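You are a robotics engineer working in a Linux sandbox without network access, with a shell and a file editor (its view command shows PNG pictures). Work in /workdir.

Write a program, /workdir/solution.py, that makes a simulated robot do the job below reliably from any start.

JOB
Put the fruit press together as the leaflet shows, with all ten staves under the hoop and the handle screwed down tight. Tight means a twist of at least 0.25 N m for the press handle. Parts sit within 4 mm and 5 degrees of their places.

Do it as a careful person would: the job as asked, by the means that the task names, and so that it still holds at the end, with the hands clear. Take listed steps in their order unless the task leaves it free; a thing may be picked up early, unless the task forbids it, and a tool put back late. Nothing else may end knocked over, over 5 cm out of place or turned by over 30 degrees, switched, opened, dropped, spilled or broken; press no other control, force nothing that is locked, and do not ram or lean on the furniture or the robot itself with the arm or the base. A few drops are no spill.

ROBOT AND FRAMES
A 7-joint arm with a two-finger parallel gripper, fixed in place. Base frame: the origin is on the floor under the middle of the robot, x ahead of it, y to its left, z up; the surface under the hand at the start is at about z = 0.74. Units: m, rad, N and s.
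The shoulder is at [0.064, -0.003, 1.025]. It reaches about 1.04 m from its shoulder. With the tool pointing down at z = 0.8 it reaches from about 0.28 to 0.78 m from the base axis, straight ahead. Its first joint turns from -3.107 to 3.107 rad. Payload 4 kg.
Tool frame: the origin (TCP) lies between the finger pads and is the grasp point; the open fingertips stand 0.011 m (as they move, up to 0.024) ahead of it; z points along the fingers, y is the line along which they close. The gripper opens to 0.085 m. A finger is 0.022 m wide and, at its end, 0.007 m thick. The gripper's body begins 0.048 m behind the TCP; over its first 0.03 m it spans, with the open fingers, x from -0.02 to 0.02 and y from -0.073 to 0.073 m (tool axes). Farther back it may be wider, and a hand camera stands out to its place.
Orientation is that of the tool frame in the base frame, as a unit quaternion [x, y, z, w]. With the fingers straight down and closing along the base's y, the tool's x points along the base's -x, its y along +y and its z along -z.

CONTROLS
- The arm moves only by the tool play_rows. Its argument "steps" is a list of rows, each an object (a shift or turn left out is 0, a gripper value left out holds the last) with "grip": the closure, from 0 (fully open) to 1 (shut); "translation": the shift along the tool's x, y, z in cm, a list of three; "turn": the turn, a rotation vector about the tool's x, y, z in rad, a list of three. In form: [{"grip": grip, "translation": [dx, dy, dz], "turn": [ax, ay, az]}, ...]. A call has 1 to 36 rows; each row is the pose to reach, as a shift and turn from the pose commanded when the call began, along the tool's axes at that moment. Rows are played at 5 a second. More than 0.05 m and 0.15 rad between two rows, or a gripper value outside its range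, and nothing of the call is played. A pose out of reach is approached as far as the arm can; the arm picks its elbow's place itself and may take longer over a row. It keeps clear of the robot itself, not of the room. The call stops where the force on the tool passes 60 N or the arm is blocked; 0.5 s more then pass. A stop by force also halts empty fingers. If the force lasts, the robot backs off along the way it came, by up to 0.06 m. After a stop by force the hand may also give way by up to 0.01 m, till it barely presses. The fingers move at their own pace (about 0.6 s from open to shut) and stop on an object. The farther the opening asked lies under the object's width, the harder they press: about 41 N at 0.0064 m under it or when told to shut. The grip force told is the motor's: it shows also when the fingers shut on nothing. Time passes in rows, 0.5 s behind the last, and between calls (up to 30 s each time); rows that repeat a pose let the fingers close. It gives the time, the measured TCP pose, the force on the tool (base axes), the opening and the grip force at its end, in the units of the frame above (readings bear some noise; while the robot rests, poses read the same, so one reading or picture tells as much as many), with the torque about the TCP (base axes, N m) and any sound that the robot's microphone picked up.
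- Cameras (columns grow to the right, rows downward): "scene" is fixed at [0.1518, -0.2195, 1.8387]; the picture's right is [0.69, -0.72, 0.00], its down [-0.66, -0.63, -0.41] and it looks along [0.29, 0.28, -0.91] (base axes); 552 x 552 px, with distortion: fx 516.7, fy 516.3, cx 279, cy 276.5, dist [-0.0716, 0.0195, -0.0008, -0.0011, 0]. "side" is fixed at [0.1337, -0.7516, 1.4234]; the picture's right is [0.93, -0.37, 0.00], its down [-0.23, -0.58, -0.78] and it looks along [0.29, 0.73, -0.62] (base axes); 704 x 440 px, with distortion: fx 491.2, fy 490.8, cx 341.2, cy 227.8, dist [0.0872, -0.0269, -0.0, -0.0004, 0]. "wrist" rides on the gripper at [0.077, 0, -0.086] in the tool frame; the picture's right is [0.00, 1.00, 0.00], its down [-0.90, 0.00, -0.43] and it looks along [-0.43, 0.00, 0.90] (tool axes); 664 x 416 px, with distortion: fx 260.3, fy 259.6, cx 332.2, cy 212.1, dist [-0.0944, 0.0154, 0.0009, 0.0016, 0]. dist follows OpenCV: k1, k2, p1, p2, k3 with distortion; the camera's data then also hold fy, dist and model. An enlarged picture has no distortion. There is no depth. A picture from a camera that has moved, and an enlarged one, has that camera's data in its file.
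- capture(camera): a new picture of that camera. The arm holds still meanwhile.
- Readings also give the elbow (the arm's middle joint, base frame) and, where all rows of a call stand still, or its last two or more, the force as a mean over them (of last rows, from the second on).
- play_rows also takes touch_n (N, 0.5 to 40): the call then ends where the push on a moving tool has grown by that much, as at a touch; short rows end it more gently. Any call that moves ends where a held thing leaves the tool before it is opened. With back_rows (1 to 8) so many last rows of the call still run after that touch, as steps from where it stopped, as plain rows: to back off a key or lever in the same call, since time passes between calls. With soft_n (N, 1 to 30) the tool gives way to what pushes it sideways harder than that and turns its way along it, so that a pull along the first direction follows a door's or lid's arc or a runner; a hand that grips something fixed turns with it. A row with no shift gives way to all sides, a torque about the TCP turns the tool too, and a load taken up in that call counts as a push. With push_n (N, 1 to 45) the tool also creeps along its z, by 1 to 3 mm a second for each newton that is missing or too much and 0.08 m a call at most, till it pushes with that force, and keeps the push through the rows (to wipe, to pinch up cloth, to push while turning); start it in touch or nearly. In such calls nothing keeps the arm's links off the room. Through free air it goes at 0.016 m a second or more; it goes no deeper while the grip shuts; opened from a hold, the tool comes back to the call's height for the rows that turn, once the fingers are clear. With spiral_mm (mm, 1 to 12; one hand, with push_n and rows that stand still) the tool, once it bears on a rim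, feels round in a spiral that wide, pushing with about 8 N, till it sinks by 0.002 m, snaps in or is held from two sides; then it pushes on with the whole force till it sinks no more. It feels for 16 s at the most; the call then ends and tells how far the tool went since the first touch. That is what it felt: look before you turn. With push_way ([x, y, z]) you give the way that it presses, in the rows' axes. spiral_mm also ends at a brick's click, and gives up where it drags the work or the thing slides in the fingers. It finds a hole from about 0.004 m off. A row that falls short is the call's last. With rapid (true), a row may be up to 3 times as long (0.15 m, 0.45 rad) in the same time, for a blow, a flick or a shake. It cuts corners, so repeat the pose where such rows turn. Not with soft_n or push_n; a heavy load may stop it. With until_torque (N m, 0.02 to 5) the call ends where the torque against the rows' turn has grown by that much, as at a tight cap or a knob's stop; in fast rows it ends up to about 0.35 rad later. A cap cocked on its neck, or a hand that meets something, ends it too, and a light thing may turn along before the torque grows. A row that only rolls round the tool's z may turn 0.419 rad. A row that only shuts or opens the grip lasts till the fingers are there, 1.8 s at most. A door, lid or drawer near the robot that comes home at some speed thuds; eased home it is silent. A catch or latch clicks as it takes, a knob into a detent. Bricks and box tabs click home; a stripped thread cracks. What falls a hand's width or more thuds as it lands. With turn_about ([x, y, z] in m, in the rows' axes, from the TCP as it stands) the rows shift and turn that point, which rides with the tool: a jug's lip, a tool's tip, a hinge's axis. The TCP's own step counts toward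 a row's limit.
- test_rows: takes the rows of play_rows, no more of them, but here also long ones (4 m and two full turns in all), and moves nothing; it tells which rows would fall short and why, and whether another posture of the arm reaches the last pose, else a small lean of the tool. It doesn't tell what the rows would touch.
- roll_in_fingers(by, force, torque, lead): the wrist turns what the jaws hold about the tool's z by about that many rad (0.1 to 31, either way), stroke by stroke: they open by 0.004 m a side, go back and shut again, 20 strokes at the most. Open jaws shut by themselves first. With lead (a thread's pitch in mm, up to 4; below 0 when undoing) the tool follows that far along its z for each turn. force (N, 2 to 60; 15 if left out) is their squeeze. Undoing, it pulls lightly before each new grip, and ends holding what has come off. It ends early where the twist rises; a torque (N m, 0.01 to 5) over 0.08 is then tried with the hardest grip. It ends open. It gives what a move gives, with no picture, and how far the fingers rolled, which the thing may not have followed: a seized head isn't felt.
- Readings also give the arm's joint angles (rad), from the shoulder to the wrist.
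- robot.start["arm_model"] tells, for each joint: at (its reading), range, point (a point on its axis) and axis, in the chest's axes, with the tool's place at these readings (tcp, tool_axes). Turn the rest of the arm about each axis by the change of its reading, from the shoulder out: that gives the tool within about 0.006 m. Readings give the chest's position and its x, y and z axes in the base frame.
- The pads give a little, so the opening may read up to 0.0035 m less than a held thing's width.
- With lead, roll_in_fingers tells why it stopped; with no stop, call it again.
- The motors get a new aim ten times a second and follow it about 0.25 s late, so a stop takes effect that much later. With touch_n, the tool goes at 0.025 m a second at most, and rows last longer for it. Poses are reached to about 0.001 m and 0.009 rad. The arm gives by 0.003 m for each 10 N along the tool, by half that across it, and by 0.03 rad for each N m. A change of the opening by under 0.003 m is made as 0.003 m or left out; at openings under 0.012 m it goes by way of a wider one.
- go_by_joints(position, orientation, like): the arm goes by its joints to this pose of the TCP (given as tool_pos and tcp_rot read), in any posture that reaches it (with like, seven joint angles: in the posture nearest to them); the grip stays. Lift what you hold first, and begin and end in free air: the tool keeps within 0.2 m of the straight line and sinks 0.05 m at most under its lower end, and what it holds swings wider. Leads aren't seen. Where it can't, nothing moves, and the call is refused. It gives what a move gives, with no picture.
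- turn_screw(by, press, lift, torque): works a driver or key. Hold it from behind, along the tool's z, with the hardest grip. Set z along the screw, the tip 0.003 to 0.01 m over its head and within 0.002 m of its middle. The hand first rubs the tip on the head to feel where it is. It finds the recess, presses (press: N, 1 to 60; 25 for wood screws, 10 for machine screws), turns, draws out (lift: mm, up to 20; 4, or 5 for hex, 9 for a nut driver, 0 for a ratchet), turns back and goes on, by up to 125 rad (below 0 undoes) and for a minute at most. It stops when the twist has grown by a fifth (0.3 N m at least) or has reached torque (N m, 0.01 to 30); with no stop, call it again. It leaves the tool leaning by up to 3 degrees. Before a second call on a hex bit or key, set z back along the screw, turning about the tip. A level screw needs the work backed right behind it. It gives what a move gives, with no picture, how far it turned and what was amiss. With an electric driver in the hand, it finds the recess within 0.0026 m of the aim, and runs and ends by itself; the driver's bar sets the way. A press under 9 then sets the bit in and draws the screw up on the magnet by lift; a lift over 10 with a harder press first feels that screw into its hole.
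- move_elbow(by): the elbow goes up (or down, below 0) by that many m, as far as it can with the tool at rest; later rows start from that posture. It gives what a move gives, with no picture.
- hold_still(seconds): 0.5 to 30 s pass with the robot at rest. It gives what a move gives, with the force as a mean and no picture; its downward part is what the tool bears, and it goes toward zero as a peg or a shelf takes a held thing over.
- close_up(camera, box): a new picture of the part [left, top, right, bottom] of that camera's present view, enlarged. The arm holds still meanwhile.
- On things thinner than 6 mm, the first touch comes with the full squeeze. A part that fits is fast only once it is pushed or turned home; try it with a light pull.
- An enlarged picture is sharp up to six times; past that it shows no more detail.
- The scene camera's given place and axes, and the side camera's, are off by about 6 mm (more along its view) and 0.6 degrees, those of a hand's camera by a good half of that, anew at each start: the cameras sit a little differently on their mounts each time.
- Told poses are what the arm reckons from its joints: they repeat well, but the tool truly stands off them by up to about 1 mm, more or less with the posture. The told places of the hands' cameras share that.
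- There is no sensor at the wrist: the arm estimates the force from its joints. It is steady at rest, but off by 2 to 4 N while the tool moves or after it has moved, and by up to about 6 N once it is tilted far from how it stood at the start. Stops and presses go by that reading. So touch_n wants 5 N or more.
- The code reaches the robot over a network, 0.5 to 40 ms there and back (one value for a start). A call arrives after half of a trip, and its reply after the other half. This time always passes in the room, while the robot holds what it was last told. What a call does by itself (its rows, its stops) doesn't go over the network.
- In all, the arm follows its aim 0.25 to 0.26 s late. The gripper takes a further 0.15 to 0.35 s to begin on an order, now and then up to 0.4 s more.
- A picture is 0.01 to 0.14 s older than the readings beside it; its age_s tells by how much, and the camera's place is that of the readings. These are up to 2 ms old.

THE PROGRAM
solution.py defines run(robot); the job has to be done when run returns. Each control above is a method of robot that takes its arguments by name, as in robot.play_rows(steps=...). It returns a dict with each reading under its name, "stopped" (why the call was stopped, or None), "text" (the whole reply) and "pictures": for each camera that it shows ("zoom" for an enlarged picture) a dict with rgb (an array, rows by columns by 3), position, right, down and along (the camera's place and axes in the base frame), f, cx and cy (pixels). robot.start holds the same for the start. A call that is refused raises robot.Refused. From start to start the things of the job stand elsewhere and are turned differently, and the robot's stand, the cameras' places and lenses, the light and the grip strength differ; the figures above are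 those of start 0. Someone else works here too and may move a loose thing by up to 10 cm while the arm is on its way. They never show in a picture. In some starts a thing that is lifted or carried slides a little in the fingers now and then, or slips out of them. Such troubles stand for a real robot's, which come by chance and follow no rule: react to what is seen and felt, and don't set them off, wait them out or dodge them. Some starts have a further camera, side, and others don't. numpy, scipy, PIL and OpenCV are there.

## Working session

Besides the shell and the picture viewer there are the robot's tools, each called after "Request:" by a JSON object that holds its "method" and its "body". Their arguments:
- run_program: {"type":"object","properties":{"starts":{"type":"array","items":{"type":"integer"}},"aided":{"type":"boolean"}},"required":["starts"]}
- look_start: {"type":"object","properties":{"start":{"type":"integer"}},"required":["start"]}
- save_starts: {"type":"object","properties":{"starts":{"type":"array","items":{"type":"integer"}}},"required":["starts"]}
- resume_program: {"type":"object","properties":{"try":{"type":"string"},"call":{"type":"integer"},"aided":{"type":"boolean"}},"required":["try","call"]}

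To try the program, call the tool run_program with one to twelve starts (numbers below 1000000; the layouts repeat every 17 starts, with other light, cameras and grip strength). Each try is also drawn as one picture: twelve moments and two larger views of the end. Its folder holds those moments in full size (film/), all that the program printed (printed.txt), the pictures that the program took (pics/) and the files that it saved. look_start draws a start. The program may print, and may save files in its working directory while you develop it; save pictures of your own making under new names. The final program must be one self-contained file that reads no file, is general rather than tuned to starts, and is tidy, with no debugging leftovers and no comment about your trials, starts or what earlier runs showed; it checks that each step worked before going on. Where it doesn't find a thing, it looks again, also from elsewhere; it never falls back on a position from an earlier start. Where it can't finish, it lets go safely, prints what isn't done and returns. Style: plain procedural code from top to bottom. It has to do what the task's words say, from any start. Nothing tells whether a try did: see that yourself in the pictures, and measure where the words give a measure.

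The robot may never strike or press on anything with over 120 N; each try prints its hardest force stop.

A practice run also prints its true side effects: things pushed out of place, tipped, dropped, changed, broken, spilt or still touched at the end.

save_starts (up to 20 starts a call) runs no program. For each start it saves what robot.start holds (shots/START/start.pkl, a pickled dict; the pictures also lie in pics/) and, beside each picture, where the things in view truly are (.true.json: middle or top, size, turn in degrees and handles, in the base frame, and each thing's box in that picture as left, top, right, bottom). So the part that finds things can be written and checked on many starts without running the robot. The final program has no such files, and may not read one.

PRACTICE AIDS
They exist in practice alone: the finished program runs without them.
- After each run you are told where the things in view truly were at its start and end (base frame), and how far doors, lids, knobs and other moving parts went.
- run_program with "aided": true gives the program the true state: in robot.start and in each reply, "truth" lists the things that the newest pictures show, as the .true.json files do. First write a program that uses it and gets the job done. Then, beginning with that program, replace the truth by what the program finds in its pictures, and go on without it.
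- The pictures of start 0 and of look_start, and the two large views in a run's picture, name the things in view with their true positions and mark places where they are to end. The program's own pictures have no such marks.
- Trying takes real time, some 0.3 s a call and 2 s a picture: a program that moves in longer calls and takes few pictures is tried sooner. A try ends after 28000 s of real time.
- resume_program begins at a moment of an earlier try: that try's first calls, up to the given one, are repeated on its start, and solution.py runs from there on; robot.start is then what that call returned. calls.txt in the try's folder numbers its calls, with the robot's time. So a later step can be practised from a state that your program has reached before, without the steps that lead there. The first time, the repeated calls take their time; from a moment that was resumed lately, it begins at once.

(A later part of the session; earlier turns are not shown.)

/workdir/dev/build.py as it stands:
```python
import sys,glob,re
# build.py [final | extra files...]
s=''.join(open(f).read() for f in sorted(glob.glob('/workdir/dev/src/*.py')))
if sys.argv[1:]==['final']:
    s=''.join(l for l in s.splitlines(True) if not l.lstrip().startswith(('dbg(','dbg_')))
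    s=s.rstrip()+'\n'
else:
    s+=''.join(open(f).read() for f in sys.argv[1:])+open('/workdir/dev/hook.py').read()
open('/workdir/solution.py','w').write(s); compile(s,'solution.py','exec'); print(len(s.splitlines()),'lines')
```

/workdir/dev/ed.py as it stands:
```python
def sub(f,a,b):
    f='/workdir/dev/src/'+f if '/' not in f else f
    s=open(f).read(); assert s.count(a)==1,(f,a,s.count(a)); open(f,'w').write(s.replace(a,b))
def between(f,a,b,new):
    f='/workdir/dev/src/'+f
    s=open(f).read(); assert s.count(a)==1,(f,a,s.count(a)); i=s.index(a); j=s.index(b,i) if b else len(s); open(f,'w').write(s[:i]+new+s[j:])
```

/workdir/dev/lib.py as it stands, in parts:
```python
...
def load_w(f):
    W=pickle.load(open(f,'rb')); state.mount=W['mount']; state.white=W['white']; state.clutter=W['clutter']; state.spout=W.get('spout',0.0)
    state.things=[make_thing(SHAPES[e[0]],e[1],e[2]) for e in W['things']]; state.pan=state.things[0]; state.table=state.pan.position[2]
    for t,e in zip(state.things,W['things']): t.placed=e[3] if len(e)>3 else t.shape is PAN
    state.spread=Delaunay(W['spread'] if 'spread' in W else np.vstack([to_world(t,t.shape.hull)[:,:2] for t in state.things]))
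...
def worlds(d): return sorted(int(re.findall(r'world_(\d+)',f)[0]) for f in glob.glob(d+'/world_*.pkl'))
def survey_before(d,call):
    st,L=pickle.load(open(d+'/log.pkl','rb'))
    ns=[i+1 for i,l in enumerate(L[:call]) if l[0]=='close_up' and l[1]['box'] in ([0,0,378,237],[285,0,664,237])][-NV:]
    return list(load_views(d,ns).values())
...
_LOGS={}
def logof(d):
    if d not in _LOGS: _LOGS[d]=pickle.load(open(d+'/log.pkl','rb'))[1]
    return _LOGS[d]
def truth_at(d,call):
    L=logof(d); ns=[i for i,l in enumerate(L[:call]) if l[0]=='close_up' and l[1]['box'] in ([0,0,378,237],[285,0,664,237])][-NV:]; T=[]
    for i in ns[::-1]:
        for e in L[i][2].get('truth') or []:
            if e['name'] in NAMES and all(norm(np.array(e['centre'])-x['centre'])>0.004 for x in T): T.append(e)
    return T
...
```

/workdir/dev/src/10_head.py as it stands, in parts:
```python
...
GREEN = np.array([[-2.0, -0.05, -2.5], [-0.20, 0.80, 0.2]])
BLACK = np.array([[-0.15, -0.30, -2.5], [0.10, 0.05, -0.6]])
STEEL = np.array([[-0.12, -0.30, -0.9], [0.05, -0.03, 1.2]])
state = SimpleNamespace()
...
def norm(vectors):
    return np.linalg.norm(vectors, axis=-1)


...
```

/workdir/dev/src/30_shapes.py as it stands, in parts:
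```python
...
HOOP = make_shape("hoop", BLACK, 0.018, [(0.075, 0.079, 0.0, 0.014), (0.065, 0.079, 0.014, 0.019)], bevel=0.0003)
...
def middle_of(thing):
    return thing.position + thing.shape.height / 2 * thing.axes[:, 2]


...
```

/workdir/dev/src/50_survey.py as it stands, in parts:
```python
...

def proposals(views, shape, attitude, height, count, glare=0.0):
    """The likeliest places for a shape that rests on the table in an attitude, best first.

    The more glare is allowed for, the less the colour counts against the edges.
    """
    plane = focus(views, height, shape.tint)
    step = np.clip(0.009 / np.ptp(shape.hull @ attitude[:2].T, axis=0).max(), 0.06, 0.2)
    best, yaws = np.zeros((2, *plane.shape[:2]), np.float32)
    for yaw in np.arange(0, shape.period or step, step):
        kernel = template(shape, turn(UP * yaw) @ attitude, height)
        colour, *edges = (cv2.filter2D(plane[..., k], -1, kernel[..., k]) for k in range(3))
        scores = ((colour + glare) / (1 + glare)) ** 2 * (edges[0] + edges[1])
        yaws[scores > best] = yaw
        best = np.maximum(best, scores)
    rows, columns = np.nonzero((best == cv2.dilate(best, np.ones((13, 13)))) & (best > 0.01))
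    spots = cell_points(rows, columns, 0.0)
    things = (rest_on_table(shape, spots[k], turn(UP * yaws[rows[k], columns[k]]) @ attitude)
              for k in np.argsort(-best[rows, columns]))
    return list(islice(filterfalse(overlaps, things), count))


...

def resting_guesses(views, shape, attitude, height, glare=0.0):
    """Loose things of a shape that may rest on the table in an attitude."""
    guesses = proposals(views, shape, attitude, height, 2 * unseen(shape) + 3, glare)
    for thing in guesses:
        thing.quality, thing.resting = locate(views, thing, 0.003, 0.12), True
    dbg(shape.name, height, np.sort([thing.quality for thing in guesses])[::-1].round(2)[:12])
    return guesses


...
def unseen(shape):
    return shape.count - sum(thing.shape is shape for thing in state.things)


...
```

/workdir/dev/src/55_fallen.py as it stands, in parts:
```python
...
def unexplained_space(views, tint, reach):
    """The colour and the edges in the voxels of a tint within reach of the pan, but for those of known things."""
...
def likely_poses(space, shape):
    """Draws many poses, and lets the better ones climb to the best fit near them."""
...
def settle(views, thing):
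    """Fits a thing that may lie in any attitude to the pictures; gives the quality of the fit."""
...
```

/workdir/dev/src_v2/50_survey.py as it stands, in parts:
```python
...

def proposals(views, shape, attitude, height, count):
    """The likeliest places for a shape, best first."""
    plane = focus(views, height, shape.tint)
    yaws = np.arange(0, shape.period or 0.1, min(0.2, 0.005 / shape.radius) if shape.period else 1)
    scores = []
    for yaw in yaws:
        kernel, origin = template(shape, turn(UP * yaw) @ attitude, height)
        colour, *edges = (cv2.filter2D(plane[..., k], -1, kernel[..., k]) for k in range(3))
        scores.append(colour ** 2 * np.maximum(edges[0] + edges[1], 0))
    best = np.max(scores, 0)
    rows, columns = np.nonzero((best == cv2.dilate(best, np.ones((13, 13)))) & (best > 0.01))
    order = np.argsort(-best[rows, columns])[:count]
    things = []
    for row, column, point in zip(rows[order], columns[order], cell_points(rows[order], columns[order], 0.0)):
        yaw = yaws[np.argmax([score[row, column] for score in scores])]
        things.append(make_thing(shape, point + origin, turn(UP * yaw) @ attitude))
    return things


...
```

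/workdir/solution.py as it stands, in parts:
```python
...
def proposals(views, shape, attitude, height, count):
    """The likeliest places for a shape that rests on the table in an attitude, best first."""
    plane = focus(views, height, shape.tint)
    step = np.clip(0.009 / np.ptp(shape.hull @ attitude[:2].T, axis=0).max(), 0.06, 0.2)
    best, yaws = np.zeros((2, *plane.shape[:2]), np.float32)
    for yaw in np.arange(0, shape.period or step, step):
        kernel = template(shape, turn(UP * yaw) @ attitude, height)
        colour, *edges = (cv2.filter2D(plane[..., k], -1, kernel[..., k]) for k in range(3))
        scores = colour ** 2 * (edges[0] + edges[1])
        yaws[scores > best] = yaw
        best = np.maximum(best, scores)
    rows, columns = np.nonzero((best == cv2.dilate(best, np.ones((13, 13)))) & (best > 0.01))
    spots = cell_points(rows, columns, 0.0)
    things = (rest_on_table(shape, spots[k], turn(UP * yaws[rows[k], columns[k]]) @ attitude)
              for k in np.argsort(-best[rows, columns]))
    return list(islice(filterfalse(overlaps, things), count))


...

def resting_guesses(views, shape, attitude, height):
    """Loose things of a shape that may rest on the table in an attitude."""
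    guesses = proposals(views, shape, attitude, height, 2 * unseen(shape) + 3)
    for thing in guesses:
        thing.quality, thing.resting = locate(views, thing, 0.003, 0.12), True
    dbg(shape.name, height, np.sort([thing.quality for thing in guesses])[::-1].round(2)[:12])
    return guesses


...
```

```bash
cd /workdir/dev; python3 - <<'E'
from ed import *
sub('50_survey.py','''def proposals(views, shape, attitude, height, count, glare=0.0):
    """The likeliest places for a shape that rests on the table in an attitude, best first.

    The more glare is allowed for, the less the colour counts against the edges.
    """''','''def proposals(views, shape, attitude, height, count):
    """The likeliest places for a shape that rests on the table in an attitude, best first."""''')
sub('50_survey.py','scores = ((colour + glare) / (1 + glare)) ** 2 * (edges[0] + edges[1])','scores = colour ** 2 * (edges[0] + edges[1])')
sub('50_survey.py','def resting_guesses(views, shape, attitude, height, glare=0.0):','def resting_guesses(views, shape, attitude, height):')
sub('50_survey.py','2 * unseen(shape) + 3, glare)','2 * unseen(shape) + 3)')
E
grep -h "INJECT hoop" ../runs/028_*/dbg.txt /dev/null -H | cut -c1-80
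cat > /tmp/t6.py <<'E'
exec(open('/workdir/dev/lib.py').read())
import sys,resource
def dbg(*a): pass
jobs=[]
for d in sorted(glob.glob('/workdir/runs/028_start*')):
    for l in open(d+'/dbg.txt'):
        if 'INJECT hoop' in l: jobs.append((d,min(w for w in worlds(d) if w>int(l.split()[0]))))
for d,w in jobs[int(sys.argv[1])::2]:
    load_w(d+'/world_%d.pkl'%w); V=survey_before(d,w); T=[e for e in truth_at(d,w) if 'hoop' in e['name']]; _LOGS.clear()
    state.things=[t for t in state.things if t.shape is not HOOP]; state.foreign=np.array([[9,9,9.]])
    c=np.array(T[0]['centre']); print(d[-12:],w,c,T[0]['tilt'])
    for top in (-0.6,-0.3):
        HOOP.tint=BLACK.copy(); HOOP.tint[1,2]=top; t=time.time()
        R=resting_guesses(V,HOOP,np.eye(3),HOOP.face)
        S=unexplained_space(V,HOOP.tint,np.inf); G=likely_poses(S,HOOP)
        for g in G: g.quality=settle(V,g)
        f=lambda G:[(round(norm(middle_of(g)-c)*1000),round(float(g.quality),2),round(np.degrees(np.arccos(g.axes[2,2])))) for g in sorted(G,key=lambda g:-g.quality)[:3]]
        print('   ',top,len(S.points),'rest',f(R)[:2],'fallen',f(G),'%.0fs'%(time.time()-t),resource.getrusage(0).ru_maxrss//1024,flush=True)
E
(OMP_NUM_THREADS=1 timeout 560 python3 /tmp/t6.py 0 > /tmp/o0.txt 2>&1 & OMP_NUM_THREADS=1 timeout 560 python3 /tmp/t6.py 1 > /tmp/o1.txt 2>&1; wait); cat /tmp/o0.txt /tmp/o1.txt
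```

```text
../runs/028_start164/dbg.txt:678 1134.7 INJECT hoop 0 1 6 [0.81, -0.2709, 0.7991
../runs/028_start164/dbg.txt:735 1216.8 INJECT hoop 1 4 18 [0.7353, -0.2635, 0.9
../runs/028_start164/dbg.txt:786 1281.8 INJECT hoop 1 2 18 [0.7769, -0.2845, 0.9
../runs/028_start164/dbg.txt:837 1349.9 INJECT hoop 1 5 17 [0.6718, -0.2411, 0.9
../runs/028_start165/dbg.txt:664 1106.2 INJECT hoop 1 7 20 [0.6485, -0.0754, 0.9
../runs/028_start165/dbg.txt:714 1202.4 INJECT hoop 1 4 20 [0.6554, 0.0913, 0.98
../runs/028_start166/dbg.txt:930 1650.6 INJECT hoop 1 1 20 [0.8402, -0.386, 0.98
../runs/028_start166/dbg.txt:982 1715.6 INJECT hoop 1 0 19 [0.853, -0.4039, 0.95
../runs/028_start168/dbg.txt:779 1266.0 INJECT hoop 1 0 17 [0.7924, -0.1951, 0.9
../runs/028_start169/dbg.txt:885 1558.9 INJECT hoop 1 3 18 [0.756, -0.2202, 0.99
../runs/028_start170/dbg.txt:820 1308.2 INJECT hoop 1 6 16 [0.5733, 0.0175, 0.98
../runs/028_start170/dbg.txt:872 1391.9 INJECT hoop 1 3 20 [0.6455, -0.0492, 0.9
../runs/028_start170/dbg.txt:939 1498.8 INJECT hoop 1 5 17 [0.5036, -0.1265, 0.9
../runs/028_start171/dbg.txt:738 1261.8 INJECT hoop 1 5 16 [0.6292, -0.1551, 0.9
028_start164 728 [ 0.874 -0.242  0.749] 0
    -0.6 191078 rest [(2, 0.89, 0)] fallen [(2, 0.89, 1), (9, 0.66, 174), (14, 0.66, 178)] 9s 377
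    -0.3 418256 rest [(2, 0.89, 0), (784, 0.19, 0)] fallen [(12, 0.66, 2), (9, 0.65, 174), (13, 0.63, 1)] 12s 458
028_start164 830 [ 0.866 -0.248  0.749] 0
    -0.6 206651 rest [(2, 0.86, 0), (703, 0.2, 0)] fallen [(2, 0.86, 0), (2, 0.85, 0), (11, 0.64, 174)] 12s 479
    -0.3 433815 rest [(2, 0.86, 0), (790, 0.21, 0)] fallen [(13, 0.63, 5), (10, 0.61, 174), (12, 0.61, 177)] 13s 499
028_start165 707 [ 0.719 -0.094  0.784] 27
    -0.6 206927 rest [(34, 0.37, 0)] fallen [(2, 0.85, 26), (2, 0.84, 26), (2, 0.84, 26)] 15s 499
    -0.3 423215 rest [(34, 0.4, 0), (610, 0.2, 0)] fallen [(2, 0.85, 26), (2, 0.85, 26), (2, 0.68, 154)] 16s 505
028_start166 974 [ 0.895 -0.348  0.749] 0
    -0.6 218323 rest [(3, 0.93, 0), (920, 0.24, 0)] fallen [(3, 0.91, 0), (18, 0.68, 6), (10, 0.66, 178)] 9s 538
    -0.3 477864 rest [(3, 0.93, 0), (933, 0.21, 0)] fallen [(8, 0.8, 1), (14, 0.66, 173), (15, 0.66, 173)] 11s 551
028_start168 823 [ 0.86  -0.161  0.749] 0
    -0.6 206169 rest [(1, 0.9, 0)] fallen [(1, 0.9, 0), (4, 0.68, 5), (10, 0.66, 3)] 8s 551
    -0.3 432492 rest [(1, 0.9, 0), (798, 0.22, 0)] fallen [(14, 0.67, 3), (14, 0.65, 173), (13, 0.64, 177)] 11s 551
028_start170 865 [ 0.694 -0.056  0.781] 24
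    -0.6 134461 rest [(31, 0.45, 0)] fallen [(1, 0.92, 24), (1, 0.92, 24), (1, 0.91, 24)] 13s 566
    -0.3 370645 rest [(31, 0.45, 0), (417, 0.26, 0)] fallen [(1, 0.92, 24), (1, 0.91, 24), (1, 0.91, 24)] 10s 570
028_start170 990 [ 0.438 -0.3    0.749] 0
    -0.6 104551 rest [(15, 0.47, 0)] fallen [(18, 0.49, 16), (14, 0.47, 8), (26, 0.47, 15)] 7s 570
    -0.3 342630 rest [(1, 0.83, 0), (405, 0.24, 0)] fallen [(14, 0.57, 171), (9, 0.56, 166), (18, 0.51, 14)] 10s 574
028_start164 779 [ 0.866 -0.252  0.749] 0
    -0.6 202575 rest [(2, 0.84, 0)] fallen [(2, 0.86, 1), (2, 0.86, 1), (12, 0.68, 3)] 12s 379
    -0.3 410348 rest [(2, 0.84, 0), (821, 0.21, 0)] fallen [(2, 0.86, 1), (2, 0.86, 1), (12, 0.64, 2)] 14s 457
028_start164 876 [ 0.833 -0.24   0.749] 0
    -0.6 195595 rest [(2, 0.86, 0)] fallen [(2, 0.87, 0), (2, 0.86, 0), (2, 0.86, 0)] 10s 526
    -0.3 447381 rest [(2, 0.86, 0), (811, 0.23, 0)] fallen [(11, 0.64, 174), (14, 0.63, 168), (15, 0.59, 6)] 15s 526
028_start165 762 [ 0.753 -0.062  0.749] 180
    -0.6 218213 rest [(7, 0.67, 0)] fallen [(3, 0.76, 180), (15, 0.71, 176), (15, 0.66, 4)] 11s 526
    -0.3 457667 rest [(2, 0.75, 0), (642, 0.23, 0)] fallen [(3, 0.77, 180), (2, 0.77, 180), (11, 0.7, 176)] 18s 526
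028_start166 1026 [ 0.891 -0.344  0.749] 0
    -0.6 240605 rest [(2, 0.91, 0), (937, 0.18, 0)] fallen [(2, 0.9, 1), (2, 0.9, 1), (13, 0.72, 2)] 9s 559
    -0.3 506011 rest [(2, 0.91, 0), (891, 0.25, 0)] fallen [(15, 0.65, 174), (15, 0.64, 168), (18, 0.64, 4)] 11s 575
028_start169 929 [ 0.869 -0.192  0.749] 0
    -0.6 213001 rest [(1, 0.92, 0), (756, 0.32, 0)] fallen [(2, 0.92, 0), (8, 0.76, 2), (14, 0.7, 177)] 8s 575
    -0.3 433441 rest [(1, 0.92, 0), (17, 0.6, 0)] fallen [(16, 0.71, 4), (15, 0.7, 4), (24, 0.65, 2)] 10s 575
028_start170 916 [ 0.709 -0.06   0.781] 24
    -0.6 144489 rest [(31, 0.44, 0)] fallen [(2, 0.92, 24), (2, 0.92, 24), (2, 0.91, 24)] 10s 575
    -0.3 411377 rest [(31, 0.44, 0), (388, 0.28, 0)] fallen [(2, 0.91, 24), (2, 0.91, 24), (2, 0.91, 24)] 11s 575
028_start171 777 [ 0.75  -0.108  0.749] 0
    -0.6 151517 rest [(1, 0.89, 0)] fallen [(1, 0.9, 0), (1, 0.89, 0), (1, 0.89, 0)] 8s 575
    -0.3 432177 rest [(1, 0.89, 0), (354, 0.26, 0)] fallen [(10, 0.65, 4), (13, 0.64, 8), (14, 0.64, 179)] 12s 575
```

```bash
cd /workdir/dev; python3 - <<'E'
from ed import *
sub('10_head.py','[0.10, 0.05, -0.6]]','[0.10, 0.05, -0.3]]')
E
grep -n -B8 -A8 "did not close on the drain" ../runs/028_start165/dbg.txt | cut -c1-220; grep -h "plan drain" ../runs/028_start165/dbg.txt; for k in 164 165 166 167 168 169 170 171; do echo $k $(grep -c INJECT ../runs/028_start$k/dbg.txt) $(grep -c "TROUBLE.*slipped" ../runs/028_start$k/dbg.txt); done; grep -h "TROUBLE" ../runs/028_*/dbg.txt | sed 's/^ *[0-9]* *[0-9.]* TROUBLE //; s/ \[.*//' | sort | uniq -c; grep -h "stopped:" ../runs/028_*/dbg.txt | sed 's/.*stopped: //; s/[0-9.]\+/N/g' | sort | uniq -c
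```

```text
6- 48  53.1 handle 0.015 [0.89 0.32 0.27]
7- 48  53.1 block 0.023 [0.84 0.79 0.45 0.34 0.31 0.24 0.17]
8- 48  53.1 collar 0.011 [0.83 0.32 0.3  0.29 0.26]
9- 48  53.1 stave 0.093 [0.88 0.87 0.86 0.84 0.83 0.83 0.83 0.82 0.79 0.78 0.48 0.47]
10- 48  53.1 world saved
11- 48  53.1 plan drain plate press 0.73 lean 0.6 0.6 gap 0.002 width 0.03
12- 52  91.1 pick drain plate [ 0.4939 -0.2964  0.7404] [-0.3425  0.8341  0.    ] 0.94
13- 54  95.0 grip 0.0 10.9 [-0.1894 -0.5438 -0.1764] [0.9, -0.5, -1.3]
14: 54  95.0 TROUBLE the fingers did not close on the drain plate [ 0.4986 -0.3052  0.772 ] 0.0 None
15- 92 127.4 rack 0.0235 [0.93 0.92 0.73 0.7  0.55 0.41 0.41]
16- 92 127.4 hoop 0.018 [0.83]
17- 92 127.4 pressing disc 0.015 [0.92 0.36 0.31 0.28 0.19]
18- 92 127.4 drain plate 0.003 [0.88 0.37 0.35 0.16 0.14]
19- 92 127.4 handle 0.015 [0.87 0.31 0.29]
20- 92 127.4 block 0.023 [0.85 0.78 0.35 0.3  0.29 0.2  0.19]
21- 92 127.4 collar 0.011 [0.84 0.34 0.3  0.28 0.22]
22- 92 127.4 stave 0.093 [0.9  0.89 0.87 0.85 0.85 0.85 0.84 0.84 0.82 0.8  0.5  0.48]
 48  53.1 plan drain plate press 0.73 lean 0.6 0.6 gap 0.002 width 0.03
 92 127.4 plan drain plate press 0.73 lean 0.6 0.6 gap 0.002 width 0.03
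164 10 10
165 7 7
166 9 12
167 6 7
168 7 9
169 10 11
170 10 12
171 10 10
      4 no hoop is to be seen where the hand can get at it
      6 the block has slipped from the grip
      1 the block is not where it was drawn to
      2 the collar has slipped from the grip
      2 the drain plate has slipped from the grip
      1 the fingers did not close on the drain plate
      1 the fingers did not close on the hoop
      6 the handle has slipped from the grip
      1 the handle is not where it was drawn to
     14 the hoop has slipped from the grip
      7 the hoop is not where it was drawn to
      2 the pressing disc is not where it was seen
     48 the stave has slipped from the grip
      2 the stave is not where it was drawn to
     20 stopped in row N: the force on the tool changed by as much as was asked; the commanded pose now lies on the row's line, as far along as the tool got]
      9 stopped in row N: the held thing left the tool; the commanded pose is now the measured one]
```

```bash
cd /workdir/dev; cat > /tmp/t7.py <<'E'
exec(open('/workdir/dev/lib.py').read())
L=logof('/workdir/runs/028_start165')
for i in list(range(48,100)):
    n,k,e=L[i]; T=[x['centre'] for x in e.get('truth') or [] if 'plate' in x['name']]
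    if i<57 or T and i%6==0 or i>92: print(i+1,n,e.get('t'),e.get('tool_pos'),e.get('width'),e.get('stopped'),T)
E
python3 /tmp/t7.py | cut -c1-220
```

```text
49 capture None None None None [[0.493, -0.297, 0.749]]
50 play_rows 87.8 [0.5241, -0.2745, 0.9901] 0.0417 None [[0.493, -0.297, 0.749]]
51 play_rows 91.1 [0.4996, -0.3056, 0.8127] 0.0417 None [[0.49, -0.296, 0.749]]
52 close_up None None None None [[0.483, -0.292, 0.749]]
53 play_rows 93.7 [0.4986, -0.3047, 0.7717] 0.0413 None [[0.424, -0.261, 0.749]]
54 play_rows 95.0 [0.4986, -0.3052, 0.772] 0.0 None [[0.424, -0.261, 0.749]]
55 capture None None None None [[0.424, -0.261, 0.749]]
56 close_up None None None None [[0.424, -0.261, 0.749]]
57 hold_still 96.2 [0.4985, -0.3052, 0.772] 0.0 None [[0.424, -0.261, 0.749]]
61 close_up None None None None [[0.424, -0.261, 0.749]]
67 close_up None None None None [[0.424, -0.261, 0.749]]
73 close_up None None None None [[0.424, -0.261, 0.749]]
79 close_up None None None None [[0.424, -0.261, 0.749]]
85 close_up None None None None [[0.424, -0.261, 0.749]]
91 close_up None None None None [[0.424, -0.261, 0.749]]
94 play_rows 162.4 [0.4288, -0.2704, 0.8112] 0.0417 None [[0.424, -0.261, 0.749]]
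95 close_up None None None None [[0.424, -0.261, 0.749]]
96 play_rows 164.8 [0.4304, -0.2693, 0.7733] 0.0417 None [[0.424, -0.261, 0.749]]
97 play_rows 166.5 [0.4304, -0.2694, 0.7735] 0.03 None [[0.425, -0.261, 0.749]]
98 play_rows 168.2 [0.4306, -0.2692, 0.8037] 0.03 None [[0.425, -0.261, 0.779]]
99 play_rows 171.6 [0.5772, -0.1084, 0.9671] 0.03 None [[0.572, -0.1, 0.943]]
100 close_up None None None None [[0.572, -0.1, 0.942]]
```

```bash
cd /workdir/dev && python3 build.py final && python3 lint.py | tail -3 && diff final_v1.py ../solution.py; cp ../solution.py final_v2.py; md5sum ../solution.py
```

```text
1557 lines
unused globals set()
state never set set()
long lines []
41c41
< BLACK = np.array([[-0.15, -0.30, -2.5], [0.10, 0.05, -0.6]])
---
> BLACK = np.array([[-0.15, -0.30, -2.5], [0.10, 0.05, -0.3]])
233c233,238
<     """Goes to a pose; where the arm's joints can't follow, puts its posture right and tries again."""
---
>     """Goes to a pose; where the arm's joints can't follow, puts its posture right and tries again.
> 
>     The fingers take a new opening only once they are clear above the standing staves.
>     """
>     if opening is not None and state.position[2] < state.table + STAVE.height + 0.04:
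>         rise(STAVE.height + 0.05)
1380c1385
<     go_to(raised(hand, -0.008), 0.004, touch_n=6)
---
>     go_to(raised(hand, -0.016), 0.004, touch_n=6)
1385,1387c1390
<     rise(state.position[2] - state.table + 0.05)
<     set_opening(FULL_OPENING)
<     if locate([look_at(thing, 0.03)], thing, 0.008, 0.3) < 0.7:
---
>     if locate(close_views(thing), thing, 0.008, 0.3) < 0.7:
769ab18bb003cd494b0c0b943a064471  ../solution.py
```

Request:
{"method": "run_program", "body": {"starts": [172,173,174,175,176,177,178,179], "aided": false}}

```text
start 172: the program ran to its end; ended at 764 s after 434 calls; force stops 0; side effects: none; picture: runs/029_start172/film.png
truly, at the start (base frame, m): oak stave middle [0.539, -0.022, 0.787], turned 40.0 degrees; oak stave middle [0.683, 0.079, 0.787], turned 2.0 degrees; oak stave middle [0.446, 0.267, 0.787], turned -55.0 degrees; oak stave middle [0.734, 0.401, 0.787], turned -84.0 degrees; oak stave middle [0.402, -0.131, 0.787], turned 120.0 degrees; oak stave middle [0.512, 0.037, 0.787], turned 133.0 degrees; oak stave middle [0.481, -0.022, 0.787], turned -31.0 degrees; oak stave middle [0.356, 0.051, 0.787], turned -175.0 degrees; oak stave middle [0.484, 0.408, 0.787], turned 35.0 degrees; oak stave middle [0.678, 0.284, 0.787], turned -165.0 degrees; drain plate middle [0.405, -0.403, 0.749], turned 103.0 degrees; pressing disc middle [0.672, -0.421, 0.754], turned 21.0 degrees; pressure block middle [0.624, 0.415, 0.752], turned -18.0 degrees; pressure block middle [0.405, 0.367, 0.752], turned -54.0 degrees; basket hoop middle [0.835, -0.206, 0.749], turned -157.0 degrees; thrust collar middle [0.556, -0.335, 0.746], turned 86.0 degrees
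truly, at the end (base frame, m): oak stave middle [0.533, -0.204, 0.83], turned 55.0 degrees; oak stave middle [0.61, -0.203, 0.83], turned -54.0 degrees; oak stave middle [0.572, -0.084, 0.83], turned -90.0 degrees; oak stave middle [0.634, -0.171, 0.83], turned -18.0 degrees; oak stave middle [0.572, -0.216, 0.83], turned 90.0 degrees; oak stave middle [0.533, -0.096, 0.83], turned 126.0 degrees; oak stave middle [0.509, -0.129, 0.83], turned -18.0 degrees; oak stave middle [0.634, -0.129, 0.83], turned -162.0 degrees; oak stave middle [0.61, -0.097, 0.83], turned 54.0 degrees; oak stave middle [0.509, -0.17, 0.83], turned -162.0 degrees; drain plate middle [0.572, -0.149, 0.808], turned 103.0 degrees; pressing disc middle [0.573, -0.149, 0.831], turned 6.0 degrees; pressure block middle [0.572, -0.15, 0.857], turned -64.0 degrees; pressure block middle [0.572, -0.15, 0.881], turned -54.0 degrees; basket hoop middle [0.571, -0.149, 0.872], turned -157.0 degrees; thrust collar middle [0.572, -0.15, 0.899], turned 143.0 degrees
Setback: the fingers did not close on the collar.
The press is put together and its handle is tight.

start 173: the program ran to its end; ended at 777 s after 434 calls; force stops 0; side effects: none; picture: runs/029_start173/film.png
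truly, at the start (base frame, m): oak stave middle [0.378, 0.191, 0.787], turned 127.0 degrees; oak stave middle [0.527, 0.098, 0.787], turned -164.0 degrees; oak stave middle [0.667, 0.081, 0.787], turned -10.0 degrees; oak stave middle [0.368, 0.307, 0.787], turned 24.0 degrees; oak stave middle [0.682, 0.401, 0.787], turned -17.0 degrees; oak stave middle [0.738, 0.098, 0.787], turned -91.0 degrees; oak stave middle [0.56, 0.051, 0.787], turned 118.0 degrees; oak stave middle [0.344, 0.42, 0.787], turned -180.0 degrees; oak stave middle [0.516, 0.474, 0.787], turned 157.0 degrees; oak stave middle [0.656, 0.335, 0.787], turned 3.0 degrees; drain plate middle [0.515, -0.299, 0.749], turned 166.0 degrees; pressing disc middle [0.482, -0.451, 0.754], turned 87.0 degrees; pressure block middle [0.654, 0.498, 0.752], turned -8.0 degrees; pressure block middle [0.529, 0.547, 0.752], turned 36.0 degrees; basket hoop middle [0.817, -0.203, 0.749], turned -80.0 degrees; thrust collar middle [0.686, -0.326, 0.746], turned -88.0 degrees
truly, at the end (base frame, m): oak stave middle [0.534, -0.047, 0.83], turned 126.0 degrees; oak stave middle [0.509, -0.12, 0.83], turned -162.0 degrees; oak stave middle [0.61, -0.153, 0.83], turned -54.0 degrees; oak stave middle [0.611, -0.046, 0.83], turned 54.0 degrees; oak stave middle [0.635, -0.08, 0.83], turned 18.0 degrees; oak stave middle [0.572, -0.035, 0.831], turned -90.0 degrees; oak stave middle [0.572, -0.166, 0.83], turned 90.0 degrees; oak stave middle [0.509, -0.08, 0.83], turned 162.0 degrees; oak stave middle [0.534, -0.153, 0.83], turned 54.0 degrees; oak stave middle [0.635, -0.12, 0.83], turned -18.0 degrees; drain plate middle [0.572, -0.099, 0.808], turned 166.0 degrees; pressing disc middle [0.572, -0.099, 0.831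], turned 87.0 degrees; pressure block middle [0.573, -0.1, 0.857], turned -69.0 degrees; pressure block middle [0.573, -0.1, 0.881], turned -8.0 degrees; basket hoop middle [0.571, -0.1, 0.873], turned -139.0 degrees; thrust collar middle [0.572, -0.1, 0.899], turned -72.0 degrees
Setback: the block is not where it was seen.
The press is put together and its handle is tight.

start 174: the program ran to its end; ended at 739 s after 411 calls; force stops 0; side effects: none; picture: runs/029_start174/film.png
truly, at the start (base frame, m): oak stave middle [0.412, 0.114, 0.787], turned -6.0 degrees; oak stave middle [0.717, 0.417, 0.787], turned 43.0 degrees; oak stave middle [0.446, 0.249, 0.787], turned -87.0 degrees; oak stave middle [0.418, 0.432, 0.787], turned -45.0 degrees; oak stave middle [0.578, 0.476, 0.787], turned -36.0 degrees; oak stave middle [0.637, 0.091, 0.787], turned -159.0 degrees; oak stave middle [0.404, 0.229, 0.787], turned 10.0 degrees; oak stave middle [0.732, 0.049, 0.787], turned -126.0 degrees; oak stave middle [0.37, 0.417, 0.787], turned 25.0 degrees; oak stave middle [0.571, 0.105, 0.787], turned -41.0 degrees; drain plate middle [0.388, -0.274, 0.749], turned 7.0 degrees; pressing disc middle [0.739, -0.249, 0.754], turned -119.0 degrees; pressure block middle [0.704, 0.316, 0.752], turned -50.0 degrees; pressure block middle [0.53, 0.547, 0.752], turned -83.0 degrees; basket hoop middle [0.867, -0.046, 0.749], turned 75.0 degrees; thrust collar middle [0.527, -0.414, 0.746], turned 177.0 degrees
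truly, at the end (base frame, m): oak stave middle [0.611, -0.103, 0.83], turned -54.0 degrees; oak stave middle [0.635, -0.03, 0.83], turned 18.0 degrees; oak stave middle [0.572, 0.016, 0.83], turned -90.0 degrees; oak stave middle [0.533, 0.004, 0.83], turned -54.0 degrees; oak stave middle [0.509, -0.03, 0.83], turned -18.0 degrees; oak stave middle [0.51, -0.07, 0.83], turned -162.0 degrees; oak stave middle [0.635, -0.071, 0.83], turned -18.0 degrees; oak stave middle [0.533, -0.103, 0.83], turned -126.0 degrees; oak stave middle [0.61, 0.003, 0.83], turned 54.0 degrees; oak stave middle [0.572, -0.116, 0.83], turned -90.0 degrees; drain plate middle [0.573, -0.049, 0.808], turned 7.0 degrees; pressing disc middle [0.572, -0.049, 0.831], turned -134.0 degrees; pressure block middle [0.573, -0.05, 0.857], turned -65.0 degrees; pressure block middle [0.572, -0.051, 0.881], turned -83.0 degrees; basket hoop middle [0.572, -0.05, 0.872], turned 73.0 degrees; thrust collar middle [0.573, -0.05, 0.899], turned -170.0 degrees
The press is put together and its handle is tight.

start 175: the program ran to its end; ended at 737 s after 414 calls; force stops 0; side effects: none; picture: runs/029_start175/film.png
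truly, at the start (base frame, m): oak stave middle [0.609, 0.405, 0.787], turned -55.0 degrees; oak stave middle [0.343, 0.005, 0.787], turned -45.0 degrees; oak stave middle [0.416, 0.377, 0.787], turned 75.0 degrees; oak stave middle [0.712, 0.421, 0.787], turned 20.0 degrees; oak stave middle [0.636, 0.041, 0.787], turned -118.0 degrees; oak stave middle [0.663, 0.216, 0.787], turned -135.0 degrees; oak stave middle [0.65, 0.09, 0.787], turned 121.0 degrees; oak stave middle [0.529, 0.056, 0.787], turned -15.0 degrees; oak stave middle [0.584, 0.482, 0.787], turned 5.0 degrees; oak stave middle [0.338, 0.394, 0.787], turned -5.0 degrees; drain plate middle [0.518, -0.3, 0.749], turned 19.0 degrees; pressing disc middle [0.735, -0.3, 0.754], turned 135.0 degrees; pressure block middle [0.528, 0.448, 0.752], turned 15.0 degrees; pressure block middle [0.643, 0.305, 0.752], turned 108.0 degrees; basket hoop middle [0.802, -0.073, 0.749], turned -3.0 degrees; thrust collar middle [0.619, -0.474, 0.746], turned 149.0 degrees
truly, at the end (base frame, m): oak stave middle [0.522, -0.034, 0.83], turned -90.0 degrees; oak stave middle [0.561, -0.153, 0.83], turned -54.0 degrees; oak stave middle [0.522, -0.166, 0.83], turned 90.0 degrees; oak stave middle [0.585, -0.08, 0.83], turned 18.0 degrees; oak stave middle [0.483, -0.153, 0.83], turned -126.0 degrees; oak stave middle [0.459, -0.12, 0.83], turned -162.0 degrees; oak stave middle [0.483, -0.047, 0.83], turned 126.0 degrees; oak stave middle [0.585, -0.121, 0.83], turned -18.0 degrees; oak stave middle [0.561, -0.046, 0.83], turned -126.0 degrees; oak stave middle [0.459, -0.08, 0.83], turned -18.0 degrees; drain plate middle [0.523, -0.1, 0.808], turned 19.0 degrees; pressing disc middle [0.522, -0.099, 0.831],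 turned 120.0 degrees; pressure block middle [0.522, -0.101, 0.881], turned -21.0 degrees; pressure block middle [0.522, -0.099, 0.857], turned 124.0 degrees; basket hoop middle [0.522, -0.101, 0.872], turned 26.0 degrees; thrust collar middle [0.522, -0.1, 0.899], turned 164.0 degrees
The press is put together and its handle is tight.

start 176: the program ran to its end; ended at 869 s after 508 calls; force stops 0; side effects: none; picture: runs/029_start176/film.png
truly, at the start (base frame, m): oak stave middle [0.442, -0.012, 0.787], turned -50.0 degrees; oak stave middle [0.47, 0.086, 0.787], turned 17.0 degrees; oak stave middle [0.68, 0.383, 0.787], turned -23.0 degrees; oak stave middle [0.568, 0.456, 0.787], turned 71.0 degrees; oak stave middle [0.581, 0.117, 0.787], turned -145.0 degrees; oak stave middle [0.653, 0.163, 0.787], turned 153.0 degrees; oak stave middle [0.529, 0.084, 0.787], turned -139.0 degrees; oak stave middle [0.41, 0.054, 0.787], turned 35.0 degrees; oak stave middle [0.397, 0.417, 0.787], turned -97.0 degrees; oak stave middle [0.7, 0.484, 0.787], turned -164.0 degrees; drain plate middle [0.431, -0.232, 0.749], turned -163.0 degrees; pressing disc middle [0.682, -0.276, 0.754], turned 5.0 degrees; pressure block middle [0.373, 0.291, 0.752], turned -113.0 degrees; pressure block middle [0.438, 0.494, 0.752], turned 144.0 degrees; basket hoop middle [0.812, -0.04, 0.749], turned -88.0 degrees; thrust collar middle [0.511, -0.338, 0.746], turned 155.0 degrees
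truly, at the end (base frame, m): oak stave middle [0.534, 0.003, 0.83], turned -54.0 degrees; oak stave middle [0.635, -0.03, 0.83], turned 18.0 degrees; oak stave middle [0.611, -0.103, 0.83], turned -54.0 degrees; oak stave middle [0.572, -0.116, 0.83], turned 90.0 degrees; oak stave middle [0.611, 0.003, 0.83], turned -126.0 degrees; oak stave middle [0.509, -0.03, 0.83], turned 162.0 degrees; oak stave middle [0.533, -0.103, 0.83], turned -126.0 degrees; oak stave middle [0.51, -0.071, 0.83], turned 18.0 degrees; oak stave middle [0.572, 0.015, 0.831], turned -90.0 degrees; oak stave middle [0.635, -0.07, 0.83], turned -18.0 degrees; drain plate middle [0.572, -0.05, 0.808], turned -165.0 degrees; pressing disc middle [0.573, -0.05, 0.831], turned 7.0 degrees; pressure block middle [0.573, -0.05, 0.857], turned -158.0 degrees; pressure block middle [0.572, -0.05, 0.881], turned 99.0 degrees; basket hoop middle [0.572, -0.05, 0.873], turned -118.0 degrees; thrust collar middle [0.572, -0.05, 0.899], turned 172.0 degrees
Setback: the stave has slipped from the grip.
Setback: the hoop has slipped from the grip.
The press is put together and its handle is tight.

start 177: the program ran to its end; ended at 759 s after 428 calls; force stops 0; side effects: none; picture: runs/029_start177/film.png
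truly, at the start (base frame, m): oak stave middle [0.429, -0.143, 0.787], turned 9.0 degrees; oak stave middle [0.601, 0.03, 0.787], turned -130.0 degrees; oak stave middle [0.785, 0.101, 0.787], turned -164.0 degrees; oak stave middle [0.423, 0.373, 0.787], turned -180.0 degrees; oak stave middle [0.547, 0.086, 0.787], turned -19.0 degrees; oak stave middle [0.725, 0.036, 0.787], turned 120.0 degrees; oak stave middle [0.736, 0.105, 0.787], turned 7.0 degrees; oak stave middle [0.774, 0.188, 0.787], turned -175.0 degrees; oak stave middle [0.775, 0.27, 0.787], turned -49.0 degrees; oak stave middle [0.467, 0.159, 0.787], turned -95.0 degrees; drain plate middle [0.34, -0.294, 0.749], turned 176.0 degrees; pressing disc middle [0.607, -0.422, 0.754], turned 128.0 degrees; pressure block middle [0.404, 0.489, 0.752], turned 78.0 degrees; pressure block middle [0.684, 0.509, 0.752], turned -138.0 degrees; basket hoop middle [0.85, -0.203, 0.749], turned -171.0 degrees; thrust collar middle [0.494, -0.246, 0.746], turned 87.0 degrees
truly, at the end (base frame, m): oak stave middle [0.533, -0.154, 0.83], turned 54.0 degrees; oak stave middle [0.611, -0.046, 0.83], turned -126.0 degrees; oak stave middle [0.611, -0.153, 0.83], turned 126.0 degrees; oak stave middle [0.509, -0.08, 0.83], turned 162.0 degrees; oak stave middle [0.509, -0.12, 0.83], turned 18.0 degrees; oak stave middle [0.533, -0.047, 0.83], turned 126.0 degrees; oak stave middle [0.635, -0.08, 0.83], turned 18.0 degrees; oak stave middle [0.635, -0.121, 0.83], turned 162.0 degrees; oak stave middle [0.572, -0.166, 0.83], turned -90.0 degrees; oak stave middle [0.572, -0.034, 0.83], turned -90.0 degrees; drain plate middle [0.572, -0.1, 0.808], turned 175.0 degrees; pressing disc middle [0.573, -0.1, 0.831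], turned 141.0 degrees; pressure block middle [0.573, -0.1, 0.857], turned 34.0 degrees; pressure block middle [0.572, -0.1, 0.881], turned 176.0 degrees; basket hoop middle [0.572, -0.1, 0.872], turned -157.0 degrees; thrust collar middle [0.572, -0.099, 0.899], turned 162.0 degrees
The press is put together and its handle is tight.

start 178: the program ran to its end; ended at 706 s after 398 calls; force stops 0; side effects: none; picture: runs/029_start178/film.png
truly, at the start (base frame, m): oak stave middle [0.519, 0.218, 0.787], turned -90.0 degrees; oak stave middle [0.67, 0.376, 0.787], turned -20.0 degrees; oak stave middle [0.636, 0.187, 0.787], turned 23.0 degrees; oak stave middle [0.516, 0.505, 0.787], turned 16.0 degrees; oak stave middle [0.476, 0.134, 0.787], turned 35.0 degrees; oak stave middle [0.587, 0.136, 0.787], turned -8.0 degrees; oak stave middle [0.279, 0.096, 0.787], turned 78.0 degrees; oak stave middle [0.376, 0.231, 0.787], turned -148.0 degrees; oak stave middle [0.726, 0.323, 0.787], turned -88.0 degrees; oak stave middle [0.635, 0.415, 0.787], turned 10.0 degrees; drain plate middle [0.493, -0.289, 0.749], turned -84.0 degrees; pressing disc middle [0.75, -0.214, 0.754], turned -90.0 degrees; pressure block middle [0.4, 0.514, 0.752], turned -49.0 degrees; pressure block middle [0.725, 0.575, 0.752], turned 18.0 degrees; basket hoop middle [0.776, -0.021, 0.749], turned 153.0 degrees; thrust collar middle [0.726, -0.344, 0.746], turned -118.0 degrees
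truly, at the end (base frame, m): oak stave middle [0.522, 0.066, 0.83], turned -90.0 degrees; oak stave middle [0.585, -0.02, 0.83], turned -18.0 degrees; oak stave middle [0.522, -0.066, 0.83], turned 90.0 degrees; oak stave middle [0.459, 0.02, 0.83], turned -18.0 degrees; oak stave middle [0.459, -0.02, 0.83], turned 18.0 degrees; oak stave middle [0.483, 0.054, 0.83], turned -54.0 degrees; oak stave middle [0.484, -0.053, 0.83], turned 54.0 degrees; oak stave middle [0.561, 0.054, 0.83], turned -126.0 degrees; oak stave middle [0.585, 0.02, 0.83], turned -162.0 degrees; oak stave middle [0.561, -0.053, 0.83], turned -54.0 degrees; drain plate middle [0.522, 0.0, 0.808], turned -86.0 degrees; pressing disc middle [0.522, 0.001, 0.831], turned -105.0 degrees; pressure block middle [0.522, 0.0, 0.857], turned -95.0 degrees; pressure block middle [0.522, 0.0, 0.881], turned 17.0 degrees; basket hoop middle [0.522, 0.0, 0.872], turned 153.0 degrees; thrust collar middle [0.522, -0.001, 0.899], turned -88.0 degrees
The press is put together and its handle is tight.

start 179: the program ran to its end; ended at 751 s after 425 calls; force stops 0; side effects: none; picture: runs/029_start179/film.png
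truly, at the start (base frame, m): oak stave middle [0.587, 0.2, 0.787], turned -4.0 degrees; oak stave middle [0.699, 0.477, 0.787], turned 119.0 degrees; oak stave middle [0.683, 0.245, 0.787], turned 85.0 degrees; oak stave middle [0.525, 0.598, 0.787], turned 114.0 degrees; oak stave middle [0.673, 0.529, 0.787], turned 6.0 degrees; oak stave middle [0.42, 0.566, 0.787], turned 68.0 degrees; oak stave middle [0.705, 0.286, 0.787], turned 23.0 degrees; oak stave middle [0.416, 0.666, 0.787], turned -4.0 degrees; oak stave middle [0.687, 0.184, 0.787], turned -31.0 degrees; oak stave middle [0.632, 0.259, 0.787], turned -124.0 degrees; drain plate middle [0.346, -0.128, 0.749], turned -3.0 degrees; pressing disc middle [0.635, -0.169, 0.754], turned -87.0 degrees; pressure block middle [0.371, 0.273, 0.752], turned 73.0 degrees; pressure block middle [0.35, 0.518, 0.752], turned 14.0 degrees; basket hoop middle [0.766, 0.057, 0.749], turned 174.0 degrees; thrust collar middle [0.499, -0.137, 0.746], turned -77.0 degrees
truly, at the end (base frame, m): oak stave middle [0.459, 0.07, 0.83], turned -18.0 degrees; oak stave middle [0.56, -0.003, 0.83], turned 126.0 degrees; oak stave middle [0.561, 0.103, 0.83], turned 54.0 degrees; oak stave middle [0.522, -0.015, 0.831], turned 90.0 degrees; oak stave middle [0.585, 0.071, 0.83], turned 18.0 degrees; oak stave middle [0.483, -0.003, 0.83], turned 54.0 degrees; oak stave middle [0.584, 0.029, 0.83], turned -18.0 degrees; oak stave middle [0.459, 0.029, 0.83], turned 18.0 degrees; oak stave middle [0.483, 0.104, 0.83], turned -54.0 degrees; oak stave middle [0.522, 0.116, 0.83], turned -90.0 degrees; drain plate middle [0.522, 0.05, 0.808], turned -7.0 degrees; pressing disc middle [0.523, 0.051, 0.831], turned -102.0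 degrees; pressure block middle [0.522, 0.05, 0.857], turned 58.0 degrees; pressure block middle [0.522, 0.05, 0.881], turned -46.0 degrees; basket hoop middle [0.522, 0.05, 0.873], turned 173.0 degrees; thrust collar middle [0.523, 0.05, 0.899], turned -65.0 degrees
The press is put together and its handle is tight.
```

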